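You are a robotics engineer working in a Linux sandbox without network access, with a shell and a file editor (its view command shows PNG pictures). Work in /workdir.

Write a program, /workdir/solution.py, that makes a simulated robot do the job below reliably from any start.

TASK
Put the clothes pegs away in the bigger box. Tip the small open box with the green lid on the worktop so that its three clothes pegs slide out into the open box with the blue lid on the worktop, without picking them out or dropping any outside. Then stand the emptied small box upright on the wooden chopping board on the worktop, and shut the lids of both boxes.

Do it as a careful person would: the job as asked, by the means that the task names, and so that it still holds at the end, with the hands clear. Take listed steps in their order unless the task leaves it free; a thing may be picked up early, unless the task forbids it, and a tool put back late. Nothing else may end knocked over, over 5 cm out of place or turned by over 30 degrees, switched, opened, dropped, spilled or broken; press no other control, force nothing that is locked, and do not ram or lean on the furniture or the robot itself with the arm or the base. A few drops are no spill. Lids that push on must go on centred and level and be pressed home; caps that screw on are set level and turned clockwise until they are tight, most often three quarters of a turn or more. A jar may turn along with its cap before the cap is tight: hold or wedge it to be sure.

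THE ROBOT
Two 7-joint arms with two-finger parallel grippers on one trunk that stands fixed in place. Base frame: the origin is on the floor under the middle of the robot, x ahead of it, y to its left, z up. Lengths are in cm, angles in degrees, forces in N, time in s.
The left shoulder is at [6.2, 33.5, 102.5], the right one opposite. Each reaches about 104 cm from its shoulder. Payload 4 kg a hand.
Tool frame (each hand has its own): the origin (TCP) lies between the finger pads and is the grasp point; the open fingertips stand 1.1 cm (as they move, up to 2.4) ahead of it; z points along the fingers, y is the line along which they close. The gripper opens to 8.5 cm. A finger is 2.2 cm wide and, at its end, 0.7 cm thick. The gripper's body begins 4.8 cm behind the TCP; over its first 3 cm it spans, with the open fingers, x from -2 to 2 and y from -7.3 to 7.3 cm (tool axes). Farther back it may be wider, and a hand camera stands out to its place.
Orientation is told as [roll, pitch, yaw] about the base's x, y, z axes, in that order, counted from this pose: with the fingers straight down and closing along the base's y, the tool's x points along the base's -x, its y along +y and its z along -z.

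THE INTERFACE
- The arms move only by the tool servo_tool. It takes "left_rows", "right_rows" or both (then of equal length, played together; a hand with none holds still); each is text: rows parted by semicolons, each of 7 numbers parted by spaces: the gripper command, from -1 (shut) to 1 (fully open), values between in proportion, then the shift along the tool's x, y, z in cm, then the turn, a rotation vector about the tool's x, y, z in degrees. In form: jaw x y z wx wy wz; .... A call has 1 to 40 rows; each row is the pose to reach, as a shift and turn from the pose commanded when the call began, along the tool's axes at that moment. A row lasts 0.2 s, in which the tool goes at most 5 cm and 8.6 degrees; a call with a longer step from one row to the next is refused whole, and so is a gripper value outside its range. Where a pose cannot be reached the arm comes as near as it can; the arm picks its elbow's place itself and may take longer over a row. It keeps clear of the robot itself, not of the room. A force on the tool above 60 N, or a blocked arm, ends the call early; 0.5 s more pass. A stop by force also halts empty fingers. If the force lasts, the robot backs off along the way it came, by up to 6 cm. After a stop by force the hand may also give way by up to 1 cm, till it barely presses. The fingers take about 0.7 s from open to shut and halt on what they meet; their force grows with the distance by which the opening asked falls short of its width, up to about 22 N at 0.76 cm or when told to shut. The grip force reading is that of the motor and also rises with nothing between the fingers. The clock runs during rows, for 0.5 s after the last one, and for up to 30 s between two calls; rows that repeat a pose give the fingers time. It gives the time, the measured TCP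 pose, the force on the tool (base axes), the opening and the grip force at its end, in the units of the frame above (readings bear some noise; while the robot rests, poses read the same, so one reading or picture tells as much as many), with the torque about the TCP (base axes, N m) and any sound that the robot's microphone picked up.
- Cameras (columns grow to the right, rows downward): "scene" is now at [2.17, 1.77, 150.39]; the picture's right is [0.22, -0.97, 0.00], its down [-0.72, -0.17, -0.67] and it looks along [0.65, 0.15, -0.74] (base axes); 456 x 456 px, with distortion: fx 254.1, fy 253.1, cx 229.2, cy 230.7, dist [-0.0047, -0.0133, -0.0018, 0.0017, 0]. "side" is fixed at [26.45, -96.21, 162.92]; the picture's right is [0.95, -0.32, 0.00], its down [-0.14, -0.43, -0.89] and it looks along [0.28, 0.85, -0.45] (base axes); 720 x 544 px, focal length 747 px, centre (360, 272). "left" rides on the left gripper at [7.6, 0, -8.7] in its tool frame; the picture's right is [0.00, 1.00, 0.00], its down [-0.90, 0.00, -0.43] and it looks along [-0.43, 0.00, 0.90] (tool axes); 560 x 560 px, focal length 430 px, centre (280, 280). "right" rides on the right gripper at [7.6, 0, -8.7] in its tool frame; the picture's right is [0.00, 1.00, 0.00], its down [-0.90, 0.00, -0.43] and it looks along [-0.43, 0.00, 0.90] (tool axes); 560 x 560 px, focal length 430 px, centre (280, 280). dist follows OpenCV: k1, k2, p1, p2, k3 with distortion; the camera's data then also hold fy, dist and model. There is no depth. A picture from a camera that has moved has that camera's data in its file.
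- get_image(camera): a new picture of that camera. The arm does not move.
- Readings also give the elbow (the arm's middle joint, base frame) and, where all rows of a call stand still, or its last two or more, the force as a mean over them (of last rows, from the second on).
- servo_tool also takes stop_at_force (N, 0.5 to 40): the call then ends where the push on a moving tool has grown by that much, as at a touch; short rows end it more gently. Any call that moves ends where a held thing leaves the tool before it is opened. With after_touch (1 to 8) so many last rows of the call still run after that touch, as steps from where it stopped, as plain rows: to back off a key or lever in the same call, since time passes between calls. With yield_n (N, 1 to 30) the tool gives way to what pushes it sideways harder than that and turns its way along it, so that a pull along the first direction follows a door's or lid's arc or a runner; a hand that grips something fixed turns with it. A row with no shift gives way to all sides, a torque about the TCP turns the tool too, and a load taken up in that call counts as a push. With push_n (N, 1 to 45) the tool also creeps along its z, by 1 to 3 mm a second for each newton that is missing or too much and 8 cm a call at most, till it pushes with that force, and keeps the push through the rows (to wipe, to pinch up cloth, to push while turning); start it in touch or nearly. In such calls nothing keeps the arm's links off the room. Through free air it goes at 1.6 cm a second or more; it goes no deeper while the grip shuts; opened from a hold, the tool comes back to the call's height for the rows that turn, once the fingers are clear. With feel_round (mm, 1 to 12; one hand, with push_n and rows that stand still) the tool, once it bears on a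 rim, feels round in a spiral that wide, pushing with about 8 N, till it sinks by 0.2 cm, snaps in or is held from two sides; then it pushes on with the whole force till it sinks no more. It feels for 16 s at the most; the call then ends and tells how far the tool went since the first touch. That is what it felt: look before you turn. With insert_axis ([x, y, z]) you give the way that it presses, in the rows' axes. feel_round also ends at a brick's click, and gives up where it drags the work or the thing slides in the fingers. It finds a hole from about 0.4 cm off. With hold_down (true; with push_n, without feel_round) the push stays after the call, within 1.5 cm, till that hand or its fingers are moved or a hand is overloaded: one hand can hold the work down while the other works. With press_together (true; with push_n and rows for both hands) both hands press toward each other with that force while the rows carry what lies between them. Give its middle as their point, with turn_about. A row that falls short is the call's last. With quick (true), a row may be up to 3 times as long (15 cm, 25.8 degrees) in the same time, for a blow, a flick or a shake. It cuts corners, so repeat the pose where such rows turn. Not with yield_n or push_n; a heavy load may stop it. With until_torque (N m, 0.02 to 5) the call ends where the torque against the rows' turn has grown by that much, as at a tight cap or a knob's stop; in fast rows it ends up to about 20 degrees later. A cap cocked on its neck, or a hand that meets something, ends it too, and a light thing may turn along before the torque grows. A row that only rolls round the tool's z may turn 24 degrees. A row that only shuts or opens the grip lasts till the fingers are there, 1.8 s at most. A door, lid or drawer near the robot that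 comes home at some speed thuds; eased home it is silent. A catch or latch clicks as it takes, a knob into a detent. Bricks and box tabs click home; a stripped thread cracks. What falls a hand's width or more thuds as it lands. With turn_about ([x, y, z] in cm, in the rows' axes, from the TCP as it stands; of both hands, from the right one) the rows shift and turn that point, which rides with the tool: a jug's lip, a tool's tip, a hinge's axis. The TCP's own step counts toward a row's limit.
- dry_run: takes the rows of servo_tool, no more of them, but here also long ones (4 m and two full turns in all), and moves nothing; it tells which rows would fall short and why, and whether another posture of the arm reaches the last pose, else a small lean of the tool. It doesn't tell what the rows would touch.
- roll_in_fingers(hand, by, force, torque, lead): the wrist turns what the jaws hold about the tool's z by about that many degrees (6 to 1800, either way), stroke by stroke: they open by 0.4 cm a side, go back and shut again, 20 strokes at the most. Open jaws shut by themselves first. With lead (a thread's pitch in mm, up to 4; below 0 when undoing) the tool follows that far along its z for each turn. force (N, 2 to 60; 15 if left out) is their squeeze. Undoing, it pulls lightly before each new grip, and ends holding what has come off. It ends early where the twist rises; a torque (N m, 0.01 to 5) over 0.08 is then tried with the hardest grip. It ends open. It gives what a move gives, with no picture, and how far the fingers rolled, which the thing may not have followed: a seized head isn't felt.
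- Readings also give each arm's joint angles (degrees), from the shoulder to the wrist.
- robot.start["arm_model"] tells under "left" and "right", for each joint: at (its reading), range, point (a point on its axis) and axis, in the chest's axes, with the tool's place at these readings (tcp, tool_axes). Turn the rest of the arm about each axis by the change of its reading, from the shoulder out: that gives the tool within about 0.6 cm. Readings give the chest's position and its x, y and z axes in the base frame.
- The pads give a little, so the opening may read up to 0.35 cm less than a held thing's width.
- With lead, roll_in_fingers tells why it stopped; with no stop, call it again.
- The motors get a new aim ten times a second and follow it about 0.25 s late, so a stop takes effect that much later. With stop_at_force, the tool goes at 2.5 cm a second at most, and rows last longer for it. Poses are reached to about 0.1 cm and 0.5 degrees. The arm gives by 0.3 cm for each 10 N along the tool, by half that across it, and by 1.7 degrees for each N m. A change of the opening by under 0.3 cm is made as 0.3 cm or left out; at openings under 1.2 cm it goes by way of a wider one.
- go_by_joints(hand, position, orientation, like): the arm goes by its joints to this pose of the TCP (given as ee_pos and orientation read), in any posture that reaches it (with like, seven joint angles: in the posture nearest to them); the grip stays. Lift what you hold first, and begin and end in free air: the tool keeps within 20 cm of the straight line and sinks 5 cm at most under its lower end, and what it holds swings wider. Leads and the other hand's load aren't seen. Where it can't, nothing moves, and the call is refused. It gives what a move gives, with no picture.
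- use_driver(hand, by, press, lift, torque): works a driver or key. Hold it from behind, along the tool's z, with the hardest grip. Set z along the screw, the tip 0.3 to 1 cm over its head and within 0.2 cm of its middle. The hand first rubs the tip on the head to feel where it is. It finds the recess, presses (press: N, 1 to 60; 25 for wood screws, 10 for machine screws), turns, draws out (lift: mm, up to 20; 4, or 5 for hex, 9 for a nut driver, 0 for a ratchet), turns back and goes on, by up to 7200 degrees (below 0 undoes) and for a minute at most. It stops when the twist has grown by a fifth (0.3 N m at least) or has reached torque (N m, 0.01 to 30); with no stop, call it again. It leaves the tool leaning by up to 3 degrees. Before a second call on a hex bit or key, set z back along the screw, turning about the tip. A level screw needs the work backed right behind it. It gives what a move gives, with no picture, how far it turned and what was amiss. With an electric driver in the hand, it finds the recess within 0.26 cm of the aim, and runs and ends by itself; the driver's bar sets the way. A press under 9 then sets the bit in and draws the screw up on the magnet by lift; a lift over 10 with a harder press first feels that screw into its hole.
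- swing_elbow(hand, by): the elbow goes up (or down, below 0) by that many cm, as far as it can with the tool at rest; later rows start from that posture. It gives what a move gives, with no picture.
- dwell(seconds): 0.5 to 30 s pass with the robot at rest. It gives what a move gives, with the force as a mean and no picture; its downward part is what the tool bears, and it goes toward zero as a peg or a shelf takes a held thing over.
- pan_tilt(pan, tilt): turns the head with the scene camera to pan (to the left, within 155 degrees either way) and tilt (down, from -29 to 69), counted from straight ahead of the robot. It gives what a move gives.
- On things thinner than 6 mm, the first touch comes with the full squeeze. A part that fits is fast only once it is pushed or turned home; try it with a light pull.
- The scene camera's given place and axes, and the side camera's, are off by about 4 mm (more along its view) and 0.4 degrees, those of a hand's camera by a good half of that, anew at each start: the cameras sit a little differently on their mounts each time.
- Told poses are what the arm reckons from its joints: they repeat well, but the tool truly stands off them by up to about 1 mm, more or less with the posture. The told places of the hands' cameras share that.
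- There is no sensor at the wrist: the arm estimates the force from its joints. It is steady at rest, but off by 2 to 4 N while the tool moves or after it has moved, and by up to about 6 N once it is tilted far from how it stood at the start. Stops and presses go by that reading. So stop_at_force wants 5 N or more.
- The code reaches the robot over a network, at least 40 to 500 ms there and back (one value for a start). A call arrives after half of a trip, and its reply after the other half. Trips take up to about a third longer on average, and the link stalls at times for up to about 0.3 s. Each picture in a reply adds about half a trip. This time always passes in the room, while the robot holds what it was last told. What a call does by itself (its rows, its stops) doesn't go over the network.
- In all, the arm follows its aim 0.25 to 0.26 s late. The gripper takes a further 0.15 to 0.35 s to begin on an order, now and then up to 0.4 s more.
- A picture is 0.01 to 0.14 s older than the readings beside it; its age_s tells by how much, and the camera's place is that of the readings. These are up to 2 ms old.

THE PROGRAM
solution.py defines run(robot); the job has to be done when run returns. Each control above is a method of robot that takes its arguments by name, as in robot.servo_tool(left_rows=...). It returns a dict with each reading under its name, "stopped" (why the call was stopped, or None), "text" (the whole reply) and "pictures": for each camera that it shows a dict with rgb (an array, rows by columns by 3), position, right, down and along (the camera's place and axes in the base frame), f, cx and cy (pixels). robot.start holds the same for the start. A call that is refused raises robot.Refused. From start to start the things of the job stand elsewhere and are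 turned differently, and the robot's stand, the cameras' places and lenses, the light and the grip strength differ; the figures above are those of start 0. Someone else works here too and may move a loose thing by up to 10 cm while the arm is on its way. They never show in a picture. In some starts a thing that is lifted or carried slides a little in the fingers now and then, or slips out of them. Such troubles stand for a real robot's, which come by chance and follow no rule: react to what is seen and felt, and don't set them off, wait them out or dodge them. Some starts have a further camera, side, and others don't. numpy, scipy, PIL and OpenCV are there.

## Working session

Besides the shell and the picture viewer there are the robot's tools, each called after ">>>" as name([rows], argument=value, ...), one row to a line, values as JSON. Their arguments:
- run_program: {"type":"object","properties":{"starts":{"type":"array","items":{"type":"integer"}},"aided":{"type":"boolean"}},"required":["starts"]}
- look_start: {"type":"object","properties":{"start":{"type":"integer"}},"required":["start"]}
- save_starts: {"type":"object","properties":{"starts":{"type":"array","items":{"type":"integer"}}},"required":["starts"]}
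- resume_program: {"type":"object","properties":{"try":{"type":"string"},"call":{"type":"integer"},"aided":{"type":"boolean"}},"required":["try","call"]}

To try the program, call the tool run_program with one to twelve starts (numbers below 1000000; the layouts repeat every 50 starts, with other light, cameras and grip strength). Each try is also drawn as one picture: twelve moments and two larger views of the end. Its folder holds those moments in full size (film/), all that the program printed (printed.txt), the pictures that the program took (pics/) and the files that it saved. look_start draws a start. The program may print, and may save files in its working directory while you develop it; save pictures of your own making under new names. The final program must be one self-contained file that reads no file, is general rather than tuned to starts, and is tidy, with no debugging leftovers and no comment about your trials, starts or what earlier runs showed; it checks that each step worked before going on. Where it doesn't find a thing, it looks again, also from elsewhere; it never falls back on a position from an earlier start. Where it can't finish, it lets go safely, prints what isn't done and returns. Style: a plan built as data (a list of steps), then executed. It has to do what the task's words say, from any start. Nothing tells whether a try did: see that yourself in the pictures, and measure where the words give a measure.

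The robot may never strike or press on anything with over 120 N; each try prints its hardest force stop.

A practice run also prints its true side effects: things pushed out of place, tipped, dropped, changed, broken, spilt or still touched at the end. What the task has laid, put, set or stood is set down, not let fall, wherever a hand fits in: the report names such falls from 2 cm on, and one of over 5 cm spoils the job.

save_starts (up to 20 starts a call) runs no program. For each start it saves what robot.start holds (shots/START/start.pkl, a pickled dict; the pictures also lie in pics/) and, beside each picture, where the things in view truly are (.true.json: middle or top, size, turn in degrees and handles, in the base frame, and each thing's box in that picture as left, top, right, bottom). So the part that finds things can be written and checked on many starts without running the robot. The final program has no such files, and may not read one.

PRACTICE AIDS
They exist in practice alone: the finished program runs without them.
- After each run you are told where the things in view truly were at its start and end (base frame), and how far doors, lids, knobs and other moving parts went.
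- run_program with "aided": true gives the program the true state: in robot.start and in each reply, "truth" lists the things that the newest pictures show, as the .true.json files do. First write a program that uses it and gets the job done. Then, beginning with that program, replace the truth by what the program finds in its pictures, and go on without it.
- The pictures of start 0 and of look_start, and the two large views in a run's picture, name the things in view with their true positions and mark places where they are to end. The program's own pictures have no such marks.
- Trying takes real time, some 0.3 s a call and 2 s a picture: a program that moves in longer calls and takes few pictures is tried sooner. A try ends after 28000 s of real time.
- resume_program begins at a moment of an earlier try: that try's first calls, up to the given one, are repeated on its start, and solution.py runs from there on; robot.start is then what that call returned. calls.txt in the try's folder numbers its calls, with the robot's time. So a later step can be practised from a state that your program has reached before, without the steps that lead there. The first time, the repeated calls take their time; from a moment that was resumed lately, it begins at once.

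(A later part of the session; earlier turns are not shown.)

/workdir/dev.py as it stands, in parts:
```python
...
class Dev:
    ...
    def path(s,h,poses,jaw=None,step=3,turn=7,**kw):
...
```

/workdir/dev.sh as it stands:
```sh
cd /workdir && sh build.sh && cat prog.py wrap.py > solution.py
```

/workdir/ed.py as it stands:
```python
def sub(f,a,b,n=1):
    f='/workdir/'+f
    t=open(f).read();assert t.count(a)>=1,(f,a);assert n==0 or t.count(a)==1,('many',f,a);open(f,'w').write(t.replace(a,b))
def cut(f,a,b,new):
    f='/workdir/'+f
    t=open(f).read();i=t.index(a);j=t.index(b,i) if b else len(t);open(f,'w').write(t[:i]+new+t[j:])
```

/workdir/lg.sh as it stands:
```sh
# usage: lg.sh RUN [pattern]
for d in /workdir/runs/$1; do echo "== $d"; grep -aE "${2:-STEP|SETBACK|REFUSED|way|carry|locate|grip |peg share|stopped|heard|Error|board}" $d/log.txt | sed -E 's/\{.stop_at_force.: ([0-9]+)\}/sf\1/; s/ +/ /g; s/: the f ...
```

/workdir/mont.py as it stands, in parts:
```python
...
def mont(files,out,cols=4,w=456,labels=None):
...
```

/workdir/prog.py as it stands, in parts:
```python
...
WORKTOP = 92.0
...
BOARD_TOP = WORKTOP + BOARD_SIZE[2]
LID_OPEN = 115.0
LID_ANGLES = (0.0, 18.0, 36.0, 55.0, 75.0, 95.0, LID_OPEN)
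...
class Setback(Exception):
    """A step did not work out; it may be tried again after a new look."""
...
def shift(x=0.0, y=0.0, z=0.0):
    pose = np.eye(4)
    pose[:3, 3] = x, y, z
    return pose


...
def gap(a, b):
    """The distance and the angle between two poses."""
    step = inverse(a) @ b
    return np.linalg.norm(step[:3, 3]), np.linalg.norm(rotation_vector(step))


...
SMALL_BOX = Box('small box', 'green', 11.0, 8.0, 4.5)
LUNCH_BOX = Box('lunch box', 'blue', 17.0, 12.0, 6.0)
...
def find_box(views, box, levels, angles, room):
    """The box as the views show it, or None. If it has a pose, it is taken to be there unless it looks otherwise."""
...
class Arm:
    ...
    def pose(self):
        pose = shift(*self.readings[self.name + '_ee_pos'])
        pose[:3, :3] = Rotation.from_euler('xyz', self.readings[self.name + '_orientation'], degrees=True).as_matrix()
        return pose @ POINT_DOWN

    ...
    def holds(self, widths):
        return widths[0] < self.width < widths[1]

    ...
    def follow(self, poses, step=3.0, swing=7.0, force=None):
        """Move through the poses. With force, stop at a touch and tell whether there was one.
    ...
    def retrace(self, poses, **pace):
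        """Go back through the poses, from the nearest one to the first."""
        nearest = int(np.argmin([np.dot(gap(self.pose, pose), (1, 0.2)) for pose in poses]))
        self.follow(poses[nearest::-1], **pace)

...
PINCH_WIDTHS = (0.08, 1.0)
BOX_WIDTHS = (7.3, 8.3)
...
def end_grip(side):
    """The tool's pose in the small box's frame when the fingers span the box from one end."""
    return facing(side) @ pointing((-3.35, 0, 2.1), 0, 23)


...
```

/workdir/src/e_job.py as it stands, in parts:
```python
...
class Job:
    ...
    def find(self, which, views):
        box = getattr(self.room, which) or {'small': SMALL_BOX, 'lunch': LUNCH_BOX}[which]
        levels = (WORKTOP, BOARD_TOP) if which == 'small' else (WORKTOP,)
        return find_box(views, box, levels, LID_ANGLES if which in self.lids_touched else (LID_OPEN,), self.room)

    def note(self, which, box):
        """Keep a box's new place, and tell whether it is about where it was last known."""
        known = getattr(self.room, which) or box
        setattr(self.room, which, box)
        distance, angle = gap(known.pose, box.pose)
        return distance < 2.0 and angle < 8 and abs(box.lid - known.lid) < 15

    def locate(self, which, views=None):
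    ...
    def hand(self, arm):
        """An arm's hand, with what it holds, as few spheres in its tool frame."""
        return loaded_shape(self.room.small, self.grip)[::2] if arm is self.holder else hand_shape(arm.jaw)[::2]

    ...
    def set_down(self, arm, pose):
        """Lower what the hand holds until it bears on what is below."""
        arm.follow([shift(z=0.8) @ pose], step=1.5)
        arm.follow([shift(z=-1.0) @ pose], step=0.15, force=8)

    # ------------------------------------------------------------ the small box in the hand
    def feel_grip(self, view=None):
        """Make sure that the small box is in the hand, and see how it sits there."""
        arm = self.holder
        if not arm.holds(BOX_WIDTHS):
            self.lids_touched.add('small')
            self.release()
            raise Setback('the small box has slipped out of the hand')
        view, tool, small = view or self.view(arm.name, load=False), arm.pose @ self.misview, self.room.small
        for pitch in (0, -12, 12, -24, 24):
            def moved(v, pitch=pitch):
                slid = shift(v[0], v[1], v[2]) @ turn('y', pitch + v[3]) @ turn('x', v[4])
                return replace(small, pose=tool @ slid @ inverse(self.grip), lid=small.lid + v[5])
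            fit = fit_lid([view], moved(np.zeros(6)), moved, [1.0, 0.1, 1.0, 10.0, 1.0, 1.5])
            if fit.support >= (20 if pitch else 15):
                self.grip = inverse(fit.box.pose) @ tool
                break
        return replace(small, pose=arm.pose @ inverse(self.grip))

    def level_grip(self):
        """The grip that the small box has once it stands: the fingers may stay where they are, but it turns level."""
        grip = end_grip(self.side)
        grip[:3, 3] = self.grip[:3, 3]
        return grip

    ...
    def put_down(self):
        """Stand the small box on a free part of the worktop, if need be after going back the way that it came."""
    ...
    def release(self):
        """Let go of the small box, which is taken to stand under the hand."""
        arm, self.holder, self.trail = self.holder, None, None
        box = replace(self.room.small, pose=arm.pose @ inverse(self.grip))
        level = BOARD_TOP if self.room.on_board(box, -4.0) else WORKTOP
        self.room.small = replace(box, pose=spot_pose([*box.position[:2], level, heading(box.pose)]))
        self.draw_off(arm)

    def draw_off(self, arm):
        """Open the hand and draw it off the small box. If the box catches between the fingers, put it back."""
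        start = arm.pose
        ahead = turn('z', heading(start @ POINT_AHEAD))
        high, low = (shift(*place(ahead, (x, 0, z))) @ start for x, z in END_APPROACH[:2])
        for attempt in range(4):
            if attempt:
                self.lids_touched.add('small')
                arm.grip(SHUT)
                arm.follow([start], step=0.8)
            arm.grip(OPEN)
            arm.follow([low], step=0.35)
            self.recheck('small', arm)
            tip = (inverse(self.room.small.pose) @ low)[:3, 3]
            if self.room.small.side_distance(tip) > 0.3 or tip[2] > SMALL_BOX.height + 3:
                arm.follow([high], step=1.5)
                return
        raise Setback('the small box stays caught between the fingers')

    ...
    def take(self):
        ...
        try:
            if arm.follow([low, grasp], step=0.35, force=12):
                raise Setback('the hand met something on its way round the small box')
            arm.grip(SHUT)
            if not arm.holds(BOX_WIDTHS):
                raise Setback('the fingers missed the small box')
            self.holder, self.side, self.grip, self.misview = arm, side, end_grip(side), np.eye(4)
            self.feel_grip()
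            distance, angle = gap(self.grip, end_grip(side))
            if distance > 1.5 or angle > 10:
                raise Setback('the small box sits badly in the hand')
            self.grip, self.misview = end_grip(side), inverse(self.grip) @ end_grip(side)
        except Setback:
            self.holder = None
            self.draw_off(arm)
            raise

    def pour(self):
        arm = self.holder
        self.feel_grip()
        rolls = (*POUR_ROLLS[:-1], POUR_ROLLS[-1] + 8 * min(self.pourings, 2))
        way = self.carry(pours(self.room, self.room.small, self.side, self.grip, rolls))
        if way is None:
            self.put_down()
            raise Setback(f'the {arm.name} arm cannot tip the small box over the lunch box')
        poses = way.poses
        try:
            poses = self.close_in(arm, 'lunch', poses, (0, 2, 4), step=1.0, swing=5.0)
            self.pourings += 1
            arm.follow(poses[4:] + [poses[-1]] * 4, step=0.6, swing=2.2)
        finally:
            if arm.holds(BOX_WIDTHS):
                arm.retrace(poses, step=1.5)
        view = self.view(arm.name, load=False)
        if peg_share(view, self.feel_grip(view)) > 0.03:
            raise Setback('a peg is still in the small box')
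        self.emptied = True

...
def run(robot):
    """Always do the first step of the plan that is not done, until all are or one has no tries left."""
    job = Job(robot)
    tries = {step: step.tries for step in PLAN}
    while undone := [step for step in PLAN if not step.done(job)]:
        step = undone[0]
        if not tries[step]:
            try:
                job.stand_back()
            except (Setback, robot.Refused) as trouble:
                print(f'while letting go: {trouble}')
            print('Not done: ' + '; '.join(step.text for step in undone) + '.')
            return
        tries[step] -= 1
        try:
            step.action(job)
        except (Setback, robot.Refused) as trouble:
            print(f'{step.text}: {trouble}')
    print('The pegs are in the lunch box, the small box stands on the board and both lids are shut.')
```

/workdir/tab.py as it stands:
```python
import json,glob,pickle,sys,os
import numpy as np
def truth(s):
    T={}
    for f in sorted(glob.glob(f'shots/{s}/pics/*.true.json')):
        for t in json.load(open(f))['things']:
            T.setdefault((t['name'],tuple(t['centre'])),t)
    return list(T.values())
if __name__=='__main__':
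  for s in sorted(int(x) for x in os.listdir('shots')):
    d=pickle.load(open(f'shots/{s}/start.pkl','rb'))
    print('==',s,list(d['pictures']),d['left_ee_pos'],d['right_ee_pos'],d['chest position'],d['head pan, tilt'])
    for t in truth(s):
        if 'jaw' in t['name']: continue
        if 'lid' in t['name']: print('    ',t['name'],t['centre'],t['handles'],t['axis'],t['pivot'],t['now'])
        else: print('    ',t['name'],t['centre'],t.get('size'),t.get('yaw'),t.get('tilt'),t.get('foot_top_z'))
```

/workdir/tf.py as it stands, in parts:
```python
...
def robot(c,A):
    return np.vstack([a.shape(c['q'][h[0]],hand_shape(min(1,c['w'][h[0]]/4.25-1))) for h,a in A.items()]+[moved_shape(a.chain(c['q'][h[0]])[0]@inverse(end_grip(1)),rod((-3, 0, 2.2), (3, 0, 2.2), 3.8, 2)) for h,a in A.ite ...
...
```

```bash
cd /workdir; W=150 sh lg.sh 031_start10 'servo|locate|pic' | awk '$2>=115 && $2<=137 || ($1 ~ /^\[1(1[5-9]|2[0-9]|3[0-7])/)' | cut -c1-140; cat mont.py
```

```text
[115 164.6] pic 57 left
[116 167.3] servo l 2 j-1.0 [54.3 34.9 97.5] err [ 0.1 -0.2 0.3] F [-2. -1.4 5.2] w 8.03 [ 45.2 37.1 16. 113.7 -109.1 -64.2 34.3] dq 1 
[117 170.8] servo l 14 j-1.0 [54.3 35.1 96.1] err [0. 0. 0.6] F [-1.7 0.4 0.2] w 8.0 [ 44.4 38.4 15.6 113.7 -109.3 -63.1 33.9] dq 2 sf8 stop
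[118 172.5] servo l 3 j1.0 [54.2 35.1 96. ] err [-0.1 0. -0.1] F [-1.6 0.5 -4. ] w 8.51 [ 43.9 37.6 15.3 113.9 -109.7 -62.4 34.6] dq 1 
[119 176.3] servo l 16 j1.0 [51.8 30.6 97.3] err [ 0. -0.1 0. ] F [-2.1 0.3 -1.2] w 8.51 [ 49.5 37. 12.9 111.9 -115.1 -69.3 35.7] dq 0 
[120 176.3] pic 58 scene
[121 176.3] pic 59 right
[122 176.3] pic 60 left
[123 176.3] pic 61 side
[123 176.3] locate True small [55.6 36.1 93.3] -123.3 lid 114.6 ERR [0.2 0.4] 0.7 lid 4.7 tilt 2 0.8s
[124 179.5] servo l 5 j1.0 [ 51.7 30.7 104.1] err [-0. 0. 0.] F [-1.9 0. -2.4] w 8.51 [ 49.4 29. 12.6 108.8 -116.6 -74.8 45.6] dq 0 
[125 179.5] pic 62 scene
[126 179.5] pic 63 right
[127 179.5] pic 64 left
[128 179.5] pic 65 side
[131 186.5] servo l 3 j-0.3 [ 55.5 21.2 106.9] err [-0. -0.1 0.1] F [-0.9 0.5 -1.2] w 2.96 [ 45.5 41.2 -0.6 83.2 -116.7 -96.7 76.7] dq 0 
[132 187.4] servo l 1 j-0.3 [ 55.6 21.3 106.8] err [ 0. 0. -0.] F [-1.1 -0.8 -1.3] w 2.96 [ 45.3 40.8 -0.8 83.7 -116.6 -96. 76.6] dq 0 
[133 187.4] pic 66 scene
[134 187.4] pic 67 right
[135 187.4] pic 68 left
[136 187.4] pic 69 side
[136 187.4] locate True small [55.6 36.1 93.3] -123.3 lid 114.6 ERR [-0.2 2.1] -5.3 lid 3.4 tilt 0 0.5s
[137 190.6] servo l 4 j-0.3 [ 57.5 25.6 105.3] err [-0. 0. -0.] F [-2.4 0. -0.3] w 2.96 [ 41.2 40.9 0.4 87.7 -114.2 -90.9 74.4] dq 1 
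import sys,cv2,numpy as np,os
def mont(files,out,cols=4,w=456,labels=None):
    ims=[]
    for i,f in enumerate(files):
        im=cv2.imread(f) if isinstance(f,str) else f
        if im is None: im=np.zeros((w,w,3),np.uint8)
        im=cv2.resize(im,(w,int(im.shape[0]*w/im.shape[1])),interpolation=cv2.INTER_AREA if im.shape[1]>w else cv2.INTER_CUBIC)
        cv2.putText(im,labels[i] if labels else str(i),(4,16),0,0.5,(0,255,255),1)
        ims.append(im)
    h=max(i.shape[0] for i in ims)
    ims=[np.pad(i,((0,h-i.shape[0]),(0,0),(0,0))) for i in ims]
    while len(ims)%cols: ims.append(np.zeros_like(ims[0]))
    cv2.imwrite(out,np.vstack([np.hstack(ims[i:i+cols]) for i in range(0,len(ims),cols)]))
if __name__=='__main__':
    mont([f'shots/{s}/pics/000_scene.png' for s in range(12)],'mine/m1.png')
    mont([f'shots/{s}/pics/000_scene.png' for s in range(12,20)],'mine/m2.png',labels=[str(s) for s in range(12,20)])
```

```bash
cd /workdir; ls runs/031_start10/pics | sed -n '112,124p' | tr '\n' ' '; python3 - <<'EOF'
from mont import mont
import glob
f=sorted(glob.glob('/workdir/runs/031_start10/pics/*.png'))
sel=[x for x in f if any(k in x.split('/')[-1] for k in ('120_','122_','123_','127_'))]
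print(sel)
mont(sel,'/workdir/mine/m.png',cols=4,w=400)
EOF
```

```text
127_left.png 129_scene.json 129_scene.png 130_right.json 130_right.png 131_left.json 131_left.png 132_side.json 132_side.png 133_left.json 133_left.png 139_scene.json 139_scene.png ['/workdir/runs/031_start10/pics/123_scene.png', '/workdir/runs/031_start10/pics/127_left.png']
```

```bash
cd /workdir; ls runs/031_start10/pics | grep png | sed -n '54,72p' | tr '\n' ' '; python3 - <<'EOF'
from mont import mont
import glob
f=sorted(glob.glob('/workdir/runs/031_start10/pics/*left.png'))
sel=[x for x in f if 114<=int(x.split('/')[-1][:3])<=133]
print(sel)
mont(sel,'/workdir/mine/m.png',cols=4,w=380)
EOF
```

```text
125_left.png 126_side.png 127_left.png 129_scene.png 130_right.png 131_left.png 132_side.png 133_left.png 139_scene.png 140_right.png 141_left.png 142_side.png 144_scene.png 145_right.png 146_left.png 147_side.png 152_scene.png 153_right.png 154_left.png ['/workdir/runs/031_start10/pics/125_left.png', '/workdir/runs/031_start10/pics/127_left.png', '/workdir/runs/031_start10/pics/131_left.png', '/workdir/runs/031_start10/pics/133_left.png']
```

View /workdir/mine/m.png

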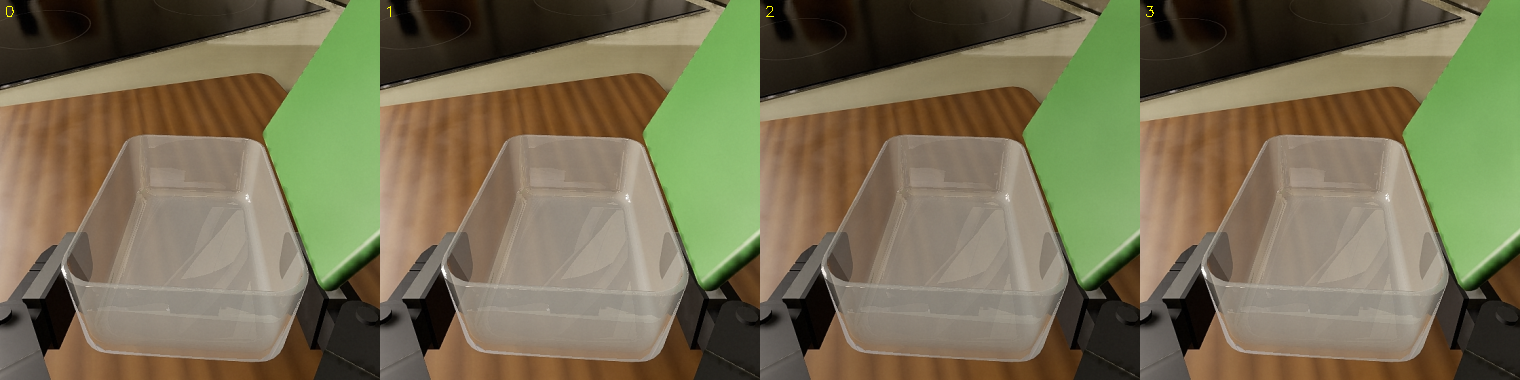

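```bash
cd /workdir; python3 - <<'EOF'
from mont import mont
d='/workdir/runs/031_start10/pics/'
mont([d+'141_left.png',d+'146_left.png',d+'142_side.png'],'/workdir/mine/m.png',cols=3,w=420)
EOF
```

```text
(no output)
```

View /workdir/mine/m.png

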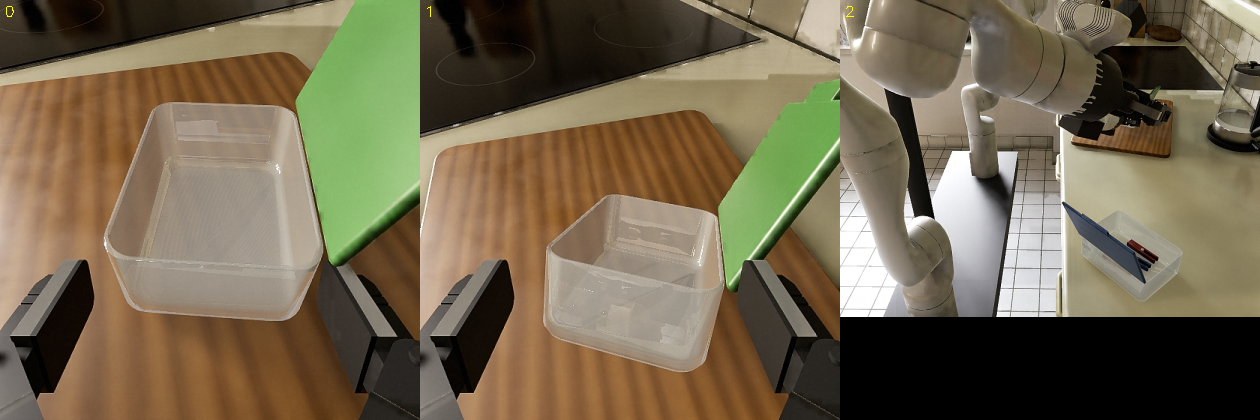

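```bash
cd /workdir; cat > /tmp/e3.py <<'EOF'
import sys; sys.path.insert(0,'/workdir')
from ed import *
f='src/e_job.py'
sub(f,'''        arm.follow([shift(z=0.8) @ pose], step=1.5)
        arm.follow([shift(z=-1.0) @ pose], step=0.15, force=8)
''','''        arm.follow([shift(z=0.8) @ pose], step=0.5, force=14)
        arm.follow([shift(z=-1.0) @ pose], step=0.15, force=8)
''')
sub(f,'''        if not arm.holds(BOX_WIDTHS):
            self.lids_touched.add('small')
            self.release()
''','''        if arm.width < PINCH_WIDTHS[0]:
            self.lids_touched.add('small')
            self.release()
''')
sub(f,'''    def level_grip(self):
''','''    def sits_badly(self, distance=1.0, angle=8):
        """Whether the small box sits farther than this from how the end grip should hold it."""
        return not self.holder.holds(BOX_WIDTHS) or np.greater(gap(self.grip, end_grip(self.side)), (distance, angle)).any()

    def level_grip(self):
''')
sub(f,'''        """Let go of the small box, which is taken to stand under the hand."""
        arm, self.holder, self.trail = self.holder, None, None
''','''        """Let go of the small box, which is taken to stand under the hand."""
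        if self.sits_badly(0.6):
            self.lids_touched.add('small')
        arm, self.holder, self.trail = self.holder, None, None
''')
sub(f,'''        self.draw_off(arm)

    def draw_off(self, arm):
        """Open the hand and draw it off the small box. If the box catches between the fingers, put it back."""
        start = arm.pose
        ahead''','''        self.draw_off(arm)

    def draw_off(self, arm):
        """Open the hand and draw it off the small box, below the lid. If the box catches between the fingers, put it back."""
        too_high = arm.pose[2, 3] - (self.room.small.pose @ end_grip(1))[2, 3]
        start = shift(z=-too_high if arm.holds(BOX_WIDTHS) and too_high > 0.3 else 0) @ arm.pose
        ahead''')
sub(f,'''            arm.follow([low], step=0.35)
''','''            arm.follow([start, low], step=0.35)
''')
sub(f,'''            distance, angle = gap(self.grip, end_grip(side))
            if distance > 1.5 or angle > 10:
''','''            if self.sits_badly(1.5, 10):
''')
sub(f,'''        arm = self.holder
        self.feel_grip()
        rolls =''','''        arm = self.holder
        self.feel_grip()
        if self.sits_badly():
            self.put_down()
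            raise Setback('the small box has slid in the fingers')
        rolls =''')
sub(f,'''            if arm.holds(BOX_WIDTHS):
                arm.retrace(poses, step=1.5)
''','''            if arm.width > PINCH_WIDTHS[0]:
                arm.retrace(poses, step=1.5)
''')
sub(f,'''        except (Setback, robot.Refused) as trouble:
            print(f'{step.text}: {trouble}')
''','''        except (Setback, robot.Refused) as trouble:
            print(f'{step.text}: {trouble}')
            job.lids_touched.add('small')
''')
EOF
python3 /tmp/e3.py; grep -n "lids_touched" src/e_job.py; sed -i "s/^SLIP=.*/SLIP=[('lift',1.5),('lift',3),('lift',5),('board',4),('lift',1.5)]/" wrap.py; sh dev.sh
```

```text
22:        self.lids_touched, self.shut = set(), set()
87:        return find_box(views, box, levels, LID_ANGLES if which in self.lids_touched else (LID_OPEN,), self.room)
257:                self.lids_touched.add(which)
275:            self.lids_touched.add('small')
338:            self.lids_touched.add('small')
353:                self.lids_touched.add('small')
557:            self.lids_touched.add('small')
578:            self.lids_touched.add(which)
646:            job.lids_touched.add('small')
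```

```bash
cd /workdir; cat > /tmp/e4.py <<'EOF'
import sys; sys.path.insert(0,'/workdir')
from ed import *
f='src/e_job.py'
sub(f,'''        box = getattr(self.room, which) or {'small': SMALL_BOX, 'lunch': LUNCH_BOX}[which]
        levels = (WORKTOP, BOARD_TOP) if which == 'small' else (WORKTOP,)
        return find_box(views, box, levels, LID_ANGLES if which in self.lids_touched else (LID_OPEN,), self.room)
''','''        known = getattr(self.room, which)
        model, levels = (SMALL_BOX, (WORKTOP, BOARD_TOP)) if which == 'small' else (LUNCH_BOX, (WORKTOP,))
        angles = LID_ANGLES if known and which in self.lids_touched else (LID_OPEN,)
        return find_box(views, known or model, levels, angles, self.room)
''')
EOF
python3 /tmp/e4.py; sh dev.sh; python3 mock.py 3 | cut -c1-200
```

```text
3 14s n88 grip:r c10.0 y0 p23 h6 | POUR (1, 40, 22, 1.1) c10.0 z11.1 s22 | put 0.6 | green:l c1.5 y-13 p61 h7 | green:l c0.0 y-15 p62 h1 | blue:r c0.6 y15 p50 h4
```

>>> run_program(starts=[1,2,3,10,5,6], aided=true)

```text
start 1: the program ran to its end; ended at 324 s after 193 calls; force stops 0; side effects: none; picture: runs/032_start1/film.png
truly, at the start (base frame, cm): snack box middle [47.0, 5.0, 94.2], turned 0.0 degrees; lunch box middle [50.5, -18.3, 95.0], turned 166.0 degrees; clothes peg middle [47.0, 7.0, 92.9], turned 0.0 degrees; clothes peg middle [47.0, 5.0, 92.9], turned 0.0 degrees; clothes peg middle [47.0, 3.0, 92.9], turned 0.0 degrees; bamboo chopping board middle [50.3, 44.0, 92.6], turned -109.0 degrees; snack box lid middle [47.0, 10.9, 100.4], turned to 115.0 degrees (shut 0.0, open 115.0); lunch box lid middle [48.3, -26.7, 103.7], turned to 115.0 degrees (shut 0.0, open 115.0); clothes peg jaw middle [47.0, 7.0, 93.8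], turned to -0.0 degrees (shut 0.0, open 13.0); clothes peg jaw middle [47.0, 5.0, 93.8], turned to -0.0 degrees (shut 0.0, open 13.0); clothes peg jaw middle [47.0, 3.0, 93.8], turned to -0.0 degrees (shut 0.0, open 13.0); sticky note middle [59.0, 1.5, 150.5], turned -90.0 degrees
truly, at the end (base frame, cm): snack box middle [53.2, 40.0, 95.5], turned -47.0 degrees; lunch box middle [50.4, -18.3, 95.0], turned 166.0 degrees; clothes peg middle [44.7, -18.3, 93.5], turned -82.0 degrees; clothes peg middle [46.1, -18.0, 93.5], turned -88.0 degrees; clothes peg middle [47.4, -18.3, 93.5], turned -89.0 degrees; bamboo chopping board middle [50.3, 44.0, 92.6], turned -109.0 degrees; snack box lid middle [53.1, 39.9, 98.1], turned to -0.0 degrees (shut 0.0, open 115.0); lunch box lid middle [50.5, -18.1, 98.3], turned to -0.0 degrees (shut 0.0, open 115.0); sticky note middle [59.0, 1.5, 150.5], turned -90.0 degrees
truly, parts that move: snack box lid turns from 0 (shut) to 115 (open) degrees: 115 at the start, -0 to 115 on the way, -0 at the end; lunch box lid turns from 0 (shut) to 115 (open) degrees: 115 at the start, -0 to 115 on the way, -0 at the end; clothes peg jaw turns from 0 (shut) to 13 (open) degrees: -0 at the start, -0 to -0 on the way, -0 at the end; clothes peg jaw turns from 0 (shut) to 13 (open) degrees: -0 at the start, -0 to -0 on the way, -0 at the end; clothes peg jaw turns from 0 (shut) to 13 (open) degrees: -0 at the start, -0 to -0 on the way, -0 at the end; lid turns from 0 (shut) to 82 (open) degrees: -0 at the start, -0 to -0 on the way, -0 at the end; bowl cupboard drawer slides from 0 (shut) to 410 (open) mm: 0 at the start, 0 to 0 on the way, 0 at the end; switch turns from 0 (shut) to 14 (open) degrees: 0 at the start, 0 to 0 on the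 way, 0 at the end
tip the pegs into the lunch box: the left arm stopped short (slipped)
The pegs are in the lunch box, the small box stands on the board and both lids are shut.
time 319.9 calls 193

start 2: the program ran to its end; ended at 385 s after 236 calls; force stops 0; side effects: none; picture: runs/032_start2/film.png
truly, at the start (base frame, cm): snack box middle [47.0, -5.0, 94.2], turned 0.0 degrees; lunch box middle [71.6, -24.7, 95.0], turned -168.0 degrees; clothes peg middle [47.0, -3.0, 92.9], turned 0.0 degrees; clothes peg middle [47.0, -5.0, 92.9], turned 0.0 degrees; clothes peg middle [47.0, -7.0, 92.9], turned 0.0 degrees; bamboo chopping board middle [51.1, 42.7, 92.6], turned 1.0 degrees; snack box lid middle [47.0, 0.9, 100.4], turned to 115.0 degrees (shut 0.0, open 115.0); lunch box lid middle [73.4, -33.2, 103.7], turned to 115.0 degrees (shut 0.0, open 115.0); clothes peg jaw middle [47.0, -3.0, 93.8], turned to -0.0 degrees (shut 0.0, open 13.0); clothes peg jaw middle [47.0, -5.0, 93.8], turned to -0.0 degrees (shut 0.0, open 13.0); clothes peg jaw middle [47.0, -7.0, 93.8], turned to -0.0 degrees (shut 0.0, open 13.0); sticky note middle [59.0, -8.5, 150.5], turned -90.0 degrees
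truly, at the end (base frame, cm): snack box middle [51.2, 42.9, 95.5], turned 136.0 degrees; lunch box middle [71.6, -24.7, 95.0], turned -168.0 degrees; bamboo chopping board middle [51.1, 42.7, 92.6], turned 1.0 degrees; snack box lid middle [51.3, 43.0, 98.1], turned to -0.0 degrees (shut 0.0, open 115.0); lunch box lid middle [71.6, -24.5, 98.3], turned to -0.0 degrees (shut 0.0, open 115.0); sticky note middle [59.0, -8.5, 150.5], turned -90.0 degrees
truly, parts that move: snack box lid turns from 0 (shut) to 115 (open) degrees: 115 at the start, -0 to 115 on the way, -0 at the end; lunch box lid turns from 0 (shut) to 115 (open) degrees: 115 at the start, -0 to 115 on the way, -0 at the end; clothes peg jaw turns from 0 (shut) to 13 (open) degrees: -0 at the start, -0 to -0 on the way, -0 at the end; clothes peg jaw turns from 0 (shut) to 13 (open) degrees: -0 at the start, -0 to -0 on the way, -0 at the end; clothes peg jaw turns from 0 (shut) to 13 (open) degrees: -0 at the start, -0 to -0 on the way, -0 at the end; clothes peg jaw turns from 0 (shut) to 13 (open) degrees: -0 at the start, -0 to -0 on the way, -0 at the end; food box cupboard drawer slides from 0 (shut) to 410 (open) mm: 0 at the start, 0 to 0 on the way, 0 at the end; bowl cupboard drawer slides from 0 (shut) to 410 (open) mm: 0 at the start, 0 to 0 on the way, 0 at the end
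tip the pegs into the lunch box: the left arm stopped short (slipped)
tip the pegs into the lunch box: the small box has slid in the fingers
The pegs are in the lunch box, the small box stands on the board and both lids are shut.
time 381.9 calls 236

start 3: the program ran to its end; ended at 466 s after 352 calls; force stops 0; side effects: lunch box was pushed out of place; picture: runs/032_start3/film.png
truly, at the start (base frame, cm): snack box middle [47.0, 0.0, 94.2], turned 0.0 degrees; lunch box middle [67.7, -16.0, 95.0], turned 56.0 degrees; clothes peg middle [47.0, 2.0, 92.9], turned 0.0 degrees; clothes peg middle [47.0, 0.0, 92.9], turned 0.0 degrees; clothes peg middle [47.0, -2.0, 92.9], turned 0.0 degrees; bamboo chopping board middle [43.7, 40.7, 92.6], turned -90.0 degrees; snack box lid middle [47.0, 5.9, 100.4], turned to 115.0 degrees (shut 0.0, open 115.0); lunch box lid middle [60.5, -11.2, 103.7], turned to 115.0 degrees (shut 0.0, open 115.0); clothes peg jaw middle [47.0, 2.0, 93.8], turned to -0.0 degrees (shut 0.0, open 13.0); clothes peg jaw middle [47.0, -2.0, 93.8], turned to -0.0 degrees (shut 0.0, open 13.0); clothes peg jaw middle [47.0, 0.0, 93.8], turned to -0.0 degrees (shut 0.0, open 13.0); sticky note middle [58.9, -3.5, 150.5], turned -90.0 degrees
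truly, at the end (base frame, cm): snack box middle [35.6, 38.3, 95.5], turned 71.0 degrees; lunch box middle [76.9, -28.0, 95.0], turned 34.0 degrees; clothes peg middle [74.8, -18.5, 93.1], turned 62.0 degrees; clothes peg middle [73.9, -16.7, 93.1], turned 72.0 degrees; clothes peg middle [68.3, -13.8, 92.5], turned -71.0 degrees; bamboo chopping board middle [43.7, 40.7, 92.6], turned -90.0 degrees; snack box lid middle [35.7, 38.2, 98.1], turned to -0.0 degrees (shut 0.0, open 115.0); lunch box lid middle [77.0, -28.2, 98.3], turned to -0.0 degrees (shut 0.0, open 115.0); red checked tea towel middle [55.8, -63.2, 136.2], its own corners [[55.0, -58.6, 121.7], [54.4, -67.2, 120.7], [56.2, -68.0, 121.2], [55.8, -59.2, 120.5]], 6% lying open; sticky note middle [58.9, -3.5, 150.5], turned -90.0 degrees
truly, parts that move: snack box lid turns from 0 (shut) to 115 (open) degrees: 115 at the start, -0 to 115 on the way, -0 at the end; lunch box lid turns from 0 (shut) to 115 (open) degrees: 115 at the start, -0 to 115 on the way, -0 at the end; clothes peg jaw turns from 0 (shut) to 13 (open) degrees: -0 at the start, -0 to -0 on the way, -0 at the end; clothes peg jaw turns from 0 (shut) to 13 (open) degrees: -0 at the start, -0 to -0 on the way, -0 at the end; clothes peg jaw turns from 0 (shut) to 13 (open) degrees: -0 at the start, -0 to -0 on the way, -0 at the end; food box cupboard drawer slides from 0 (shut) to 410 (open) mm: 0 at the start, 0 to 0 on the way, 0 at the end; bowl cupboard drawer slides from 0 (shut) to 410 (open) mm: 0 at the start, 0 to 0 on the way, 0 at the end; clothes peg jaw turns from 0 (shut) to 13 (open) degrees: -0 at the start, -0 to -0 on the way, -0 at the end
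tip the pegs into the lunch box: the right arm stopped short (slipped)
tip the pegs into the lunch box: the lunch box is no longer where it was
tip the pegs into the lunch box: the lunch box is no longer where it was
tip the pegs into the lunch box: the lunch box is no longer where it was
tip the pegs into the lunch box: the small box is no longer where it was
tip the pegs into the lunch box: the small box has slid in the fingers
shut the lunch box: the blue lid has not shut
The pegs are in the lunch box, the small box stands on the board and both lids are shut.
time 463.6 calls 352

start 10: the program ran to its end; ended at 307 s after 214 calls; force stops 0; side effects: none; picture: runs/032_start10/film.png
truly, at the start (base frame, cm): snack box middle [47.0, 0.0, 94.2], turned 0.0 degrees; lunch box middle [45.8, -26.3, 95.0], turned 131.0 degrees; clothes peg middle [47.0, 2.0, 92.9], turned 0.0 degrees; clothes peg middle [47.0, 0.0, 92.9], turned 0.0 degrees; clothes peg middle [47.0, -2.0, 92.9], turned 0.0 degrees; bamboo chopping board middle [54.6, 37.0, 92.6], turned -105.0 degrees; snack box lid middle [47.0, 5.9, 100.4], turned to 115.0 degrees (shut 0.0, open 115.0); lunch box lid middle [39.2, -32.0, 103.7], turned to 115.0 degrees (shut 0.0, open 115.0); clothes peg jaw middle [47.0, 2.0, 93.8], turned to -0.0 degrees (shut 0.0, open 13.0); clothes peg jaw middle [47.0, 0.0, 93.8], turned to -0.0 degrees (shut 0.0, open 13.0); clothes peg jaw middle [47.0, -2.0, 93.8], turned to -0.0 degrees (shut 0.0, open 13.0); sticky note middle [58.9, -3.5, 150.5], turned -90.0 degrees
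truly, at the end (base frame, cm): snack box middle [56.3, 38.5, 95.5], turned -118.0 degrees; lunch box middle [45.8, -26.3, 95.0], turned 131.0 degrees; clothes peg middle [49.9, -23.4, 92.9], turned 129.0 degrees; bamboo chopping board middle [54.6, 37.0, 92.6], turned -105.0 degrees; snack box lid middle [56.2, 38.6, 98.1], turned to -0.0 degrees (shut 0.0, open 115.0); lunch box lid middle [46.0, -26.2, 98.3], turned to -0.0 degrees (shut 0.0, open 115.0); sticky note middle [58.9, -3.5, 150.5], turned -90.0 degrees; clothes peg jaw middle [49.3, -23.9, 92.9], turned to -0.0 degrees (shut 0.0, open 13.0)
truly, parts that move: snack box lid turns from 0 (shut) to 115 (open) degrees: 115 at the start, -0 to 115 on the way, -0 at the end; lunch box lid turns from 0 (shut) to 115 (open) degrees: 115 at the start, -0 to 115 on the way, -0 at the end; clothes peg jaw turns from 0 (shut) to 13 (open) degrees: -0 at the start, -0 to -0 on the way, -0 at the end; clothes peg jaw turns from 0 (shut) to 13 (open) degrees: -0 at the start, -0 to -0 on the way, -0 at the end; clothes peg jaw turns from 0 (shut) to 13 (open) degrees: -0 at the start, -0 to -0 on the way, -0 at the end; food box cupboard drawer slides from 0 (shut) to 410 (open) mm: 0 at the start, 0 to 0 on the way, 0 at the end; bowl cupboard drawer slides from 0 (shut) to 410 (open) mm: 0 at the start, 0 to 0 on the way, 0 at the end; clothes peg jaw turns from 0 (shut) to 13 (open) degrees: -0 at the start, -0 to -0 on the way, -0 at the end
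stand the small box on the board: the left arm stopped short (slipped)
The pegs are in the lunch box, the small box stands on the board and both lids are shut.
time 304.1 calls 214

start 5: the program ran to its end; ended at 400 s after 229 calls; force stops 0; side effects: none; picture: runs/032_start5/film.png
truly, at the start (base frame, cm): snack box middle [52.0, -5.0, 94.2], turned 0.0 degrees; lunch box middle [43.9, -23.1, 95.0], turned 67.0 degrees; clothes peg middle [52.0, -3.0, 92.9], turned 0.0 degrees; clothes peg middle [52.0, -5.0, 92.9], turned 0.0 degrees; clothes peg middle [52.0, -7.0, 92.9], turned 0.0 degrees; bamboo chopping board middle [57.2, 25.7, 92.6], turned 6.0 degrees; snack box lid middle [52.0, 0.9, 100.4], turned to 115.0 degrees (shut 0.0, open 115.0); lunch box lid middle [35.9, -19.7, 103.7], turned to 115.0 degrees (shut 0.0, open 115.0); clothes peg jaw middle [52.0, -3.0, 93.8], turned to -0.0 degrees (shut 0.0, open 13.0); clothes peg jaw middle [52.0, -5.0, 93.8], turned to -0.0 degrees (shut 0.0, open 13.0); clothes peg jaw middle [52.0, -7.0, 93.8], turned to -0.0 degrees (shut 0.0, open 13.0); sticky note middle [64.0, -8.5, 150.5], turned -90.0 degrees
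truly, at the end (base frame, cm): snack box middle [57.2, 25.1, 95.5], turned 45.0 degrees; lunch box middle [43.9, -23.1, 95.0], turned 67.0 degrees; bamboo chopping board middle [57.2, 25.7, 92.6], turned 6.0 degrees; snack box lid middle [57.3, 25.0, 98.1], turned to -0.0 degrees (shut 0.0, open 115.0); lunch box lid middle [44.1, -23.2, 98.3], turned to -0.0 degrees (shut 0.0, open 115.0); red checked tea towel middle [60.8, -68.2, 136.2], its own corners [[60.0, -63.6, 121.7], [59.4, -72.2, 120.7], [61.2, -73.0, 121.2], [60.8, -64.2, 120.5]], 6% lying open; sticky note middle [64.0, -8.5, 150.5], turned -90.0 degrees; clothes peg jaw middle [47.0, -23.7, 92.6], turned to -0.0 degrees (shut 0.0, open 13.0); clothes peg jaw middle [43.7, -22.0, 92.6], turned to -0.0 degrees (shut 0.0, open 13.0)
truly, parts that move: snack box lid turns from 0 (shut) to 115 (open) degrees: 115 at the start, -0 to 115 on the way, -0 at the end; lunch box lid turns from 0 (shut) to 115 (open) degrees: 115 at the start, -0 to 115 on the way, -0 at the end; clothes peg jaw turns from 0 (shut) to 13 (open) degrees: -0 at the start, -0 to -0 on the way, -0 at the end; clothes peg jaw turns from 0 (shut) to 13 (open) degrees: -0 at the start, -0 to -0 on the way, -0 at the end; clothes peg jaw turns from 0 (shut) to 13 (open) degrees: -0 at the start, -0 to -0 on the way, -0 at the end; food box cupboard drawer slides from 0 (shut) to 410 (open) mm: 0 at the start, 0 to 0 on the way, 0 at the end; bowl cupboard drawer slides from 0 (shut) to 410 (open) mm: 0 at the start, 0 to 0 on the way, 0 at the end; clothes peg jaw turns from 0 (shut) to 13 (open) degrees: -0 at the start, -0 to -0 on the way, -0 at the end
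tip the pegs into the lunch box: the right arm stopped short (slipped)
tip the pegs into the lunch box: the small box has slid in the fingers
The pegs are in the lunch box, the small box stands on the board and both lids are shut.
time 395.9 calls 229

start 6: the program ran to its end; ended at 269 s after 199 calls; force stops 0; side effects: none; picture: runs/032_start6/film.png
truly, at the start (base frame, cm): snack box middle [52.0, 0.0, 94.2], turned 0.0 degrees; lunch box middle [77.6, -18.8, 95.0], turned 149.0 degrees; clothes peg middle [52.0, 2.0, 92.9], turned 0.0 degrees; clothes peg middle [52.0, 0.0, 92.9], turned 0.0 degrees; clothes peg middle [52.0, -2.0, 92.9], turned 0.0 degrees; bamboo chopping board middle [54.3, 39.8, 92.6], turned -120.0 degrees; snack box lid middle [52.0, 5.9, 100.4], turned to 115.0 degrees (shut 0.0, open 115.0); lunch box lid middle [73.1, -26.2, 103.7], turned to 115.0 degrees (shut 0.0, open 115.0); clothes peg jaw middle [52.0, 2.0, 93.8], turned to -0.0 degrees (shut 0.0, open 13.0); clothes peg jaw middle [52.0, 0.0, 93.8], turned to -0.0 degrees (shut 0.0, open 13.0); clothes peg jaw middle [52.0, -2.0, 93.8], turned to -0.0 degrees (shut 0.0, open 13.0)
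truly, at the end (base frame, cm): snack box middle [54.6, 39.6, 95.5], turned 16.0 degrees; lunch box middle [77.7, -18.7, 95.0], turned 149.0 degrees; clothes peg middle [75.7, -22.6, 92.9], turned -31.0 degrees; clothes peg middle [77.4, -19.6, 92.9], turned -43.0 degrees; bamboo chopping board middle [54.3, 39.8, 92.6], turned -120.0 degrees; snack box lid middle [54.7, 39.4, 98.1], turned to -0.0 degrees (shut 0.0, open 115.0); lunch box lid middle [77.8, -18.6, 98.3], turned to -0.0 degrees (shut 0.0, open 115.0)
truly, parts that move: snack box lid turns from 0 (shut) to 115 (open) degrees: 115 at the start, -0 to 115 on the way, -0 at the end; lunch box lid turns from 0 (shut) to 115 (open) degrees: 115 at the start, -0 to 115 on the way, -0 at the end; clothes peg jaw turns from 0 (shut) to 13 (open) degrees: -0 at the start, -0 to -0 on the way, -0 at the end; clothes peg jaw turns from 0 (shut) to 13 (open) degrees: -0 at the start, -0 to -0 on the way, -0 at the end; clothes peg jaw turns from 0 (shut) to 13 (open) degrees: -0 at the start, -0 to -0 on the way, -0 at the end; clothes peg jaw turns from 0 (shut) to 13 (open) degrees: -0 at the start, -0 to -0 on the way, -0 at the end; food box cupboard drawer slides from 0 (shut) to 410 (open) mm: 0 at the start, 0 to 0 on the way, 0 at the end; bowl cupboard drawer slides from 0 (shut) to 410 (open) mm: 0 at the start, 0 to 0 on the way, 0 at the end
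tip the pegs into the lunch box: the right arm stopped short (slipped)
tip the pegs into the lunch box: the small box has slid in the fingers
The pegs are in the lunch box, the small box stands on the board and both lids are shut.
time 266.3 calls 199
```

```bash
cd /workdir; W=150 sh lg.sh 032_start3 'SETBACK|way|carry|locate |grip |pegs' | grep -A34 injected | cut -c1-150
```

```text
[ 34 52.6] SETBACK (injected slip) lift at 7.0 w 8.28
[ 34 52.6] SETBACK the right arm stopped short (slipped)
[ 34 52.6] STEP tip the pegs into the lunch box
[ 35 52.6] grip [-0. 0. 0.] [-0. 0.1 -0. ] [ 0.9 -0.1 3.7] pegs [[46.7, 1.5, 95.7], [46.6, -0.5, 95.5], [46.5, -2.6, 95.2]]
[ 40 62.1] carry reach over the lunch box c10.5 (1, 40, 12, 1.4) 0.5s
[ 45 62.9] locate False lunch [ 73. -24.3 92. ] 53.3 lid 114.2 ERR [0.3 0.3] -0.7 lid 4.2 tilt 0 0.4s
[ 46 62.9] grip [-0. 0. 0.] [-0. 0.1 -0. ] [0.9 0.4 3.9] pegs [[59.6, -14.0, 107.0], [60.9, -15.6, 106.8], [62.1, -17.2, 106.5]]
[ 47 64.9] SETBACK the lunch box is no longer where it was
[ 47 64.9] STEP tip the pegs into the lunch box
[ 48 64.9] grip [-0. 0. 0.] [-0. 0.1 -0. ] [1. 0.4 3.9] pegs [[59.6, -14.0, 107.0], [60.9, -15.6, 106.8], [62.1, -17.2, 106.5]]
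[ 51 71.9] carry reach over the lunch box c17.2 (1, 20, 12, 1.2) 0.6s
[ 56 72.6] locate False lunch [ 78.1 -28.7 92. ] 35.4 lid 114.9 ERR [ 0.9 -0.2] 1.4 lid 17.9 tilt 0 0.4s
[ 57 72.6] grip [-0. 0. 0.] [-0. 0.1 -0. ] [1. 0.2 3.8] pegs [[66.1, -19.2, 107.3], [66.7, -21.1, 107.1], [67.3, -23.0, 106.9]]
[ 58 74.6] SETBACK the lunch box is no longer where it was
[ 58 74.6] STEP tip the pegs into the lunch box
[ 59 74.6] grip [-0. 0. 0.] [-0. 0.1 -0. ] [1. 0.2 3.8] pegs [[66.2, -19.2, 107.4], [66.8, -21.1, 107.2], [67.3, -23.0, 106.9]]
[ 62 82.2] carry reach over the lunch box c14.9 (1, 10, 22, 1.1) 0.6s
[ 67 82.9] locate True lunch [ 78.2 -29. 92. ] 35.3 lid 114.8 ERR [ 1. -0.5] 1.3 lid 72.5 tilt 0 0.5s
[ 68 82.9] grip [-0. 0. 0.] [-0. 0.1 -0. ] [1. 0.1 3.8] pegs [[70.6, -22.9, 107.4], [70.9, -25.0, 107.1], [71.1, -26.9, 106.9]]
[ 75 88.8] locate True lunch [ 78.3 -29.1 92. ] 36.2 lid 115.0 ERR [ 1.1 -0.6] 2.2 lid 72.7 tilt 0 0.6s
[ 76 88.8] grip [-0. 0. 0.] [-0. 0.1 -0. ] [ 2.1 -2.7 1.5] pegs [[69.5, -20.2, 107.4], [69.2, -20.7, 106.6], [68.9, -21.2, 105.8]]
[ 81 92.3] locate False lunch [ 69.9 -18.9 92. ] -145.9 lid 115.1 ERR [-7.3 9.6] -179.9 lid 76.7 tilt 0 0.4s
[ 82 92.3] grip [-0. 0. 0.] [-0. 0.1 -0. ] [ 1.4 -3.4 -0.5] pegs [[74.7, -18.5, 93.1], [72.6, -15.5, 93.1], [68.3, -13.8, 92.5]]
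[ 85 98.4] SETBACK the lunch box is no longer where it was
[ 85 98.4] STEP tip the pegs into the lunch box
[ 86 98.4] grip [-0. 0. 0.] [-0. 0.1 -0. ] [ 1. -0.1 3.8] pegs [[74.7, -18.5, 93.1], [72.6, -15.5, 93.1], [68.3, -13.8, 92.5]]
[ 90 107.5] carry reach over the lunch box c6.9 (1, -40, 12, 0.9) 1.3s
[ 95 108.2] locate True lunch [ 69.9 -18.8 92. ] -145.9 lid 114.9 ERR [-7.3 9.7] -179.9 lid 77.5 tilt 0 0.6s
[ 96 108.2] grip [ 0.8 -0.1 -1.2] [-3.5 26.6 -0.8] [ 0.1 -0.1 0.2] pegs [[74.8, -18.5, 93.1], [73.9, -16.7, 93.1], [68.3, -13.8, 92.5]]
[ 97 110.2] SETBACK the small box is no longer where it was
[ 97 110.2] STEP tip the pegs into the lunch box
[ 98 110.2] grip [ 0.8 -0.1 -1.3] [-3.6 26.7 -0.8] [ 0.2 -0. 0.1] pegs [[74.8, -18.5, 93.1], [73.9, -16.7, 93.1], [68.3, -13.8, 92.5]]
[ 99 110.2] grip [ 0.8 -0.1 -1.3] [-3.6 26.7 -0.8] [ 0.2 -0. 0.1] pegs [[74.8, -18.5, 93.1], [73.9, -16.7, 93.1], [68.3, -13.8, 92.5]]
[104 119.5] grip [ 0.9 -0.1 -1. ] [-3.5 25.5 -0.8] [ 0.1 -0. 0.4] pegs [[74.8, -18.5, 93.1], [73.9, -16.7, 93.1], [68.3, -13.8, 92.5]]
[109 131.3] carry to board c1.1 2.1s
```

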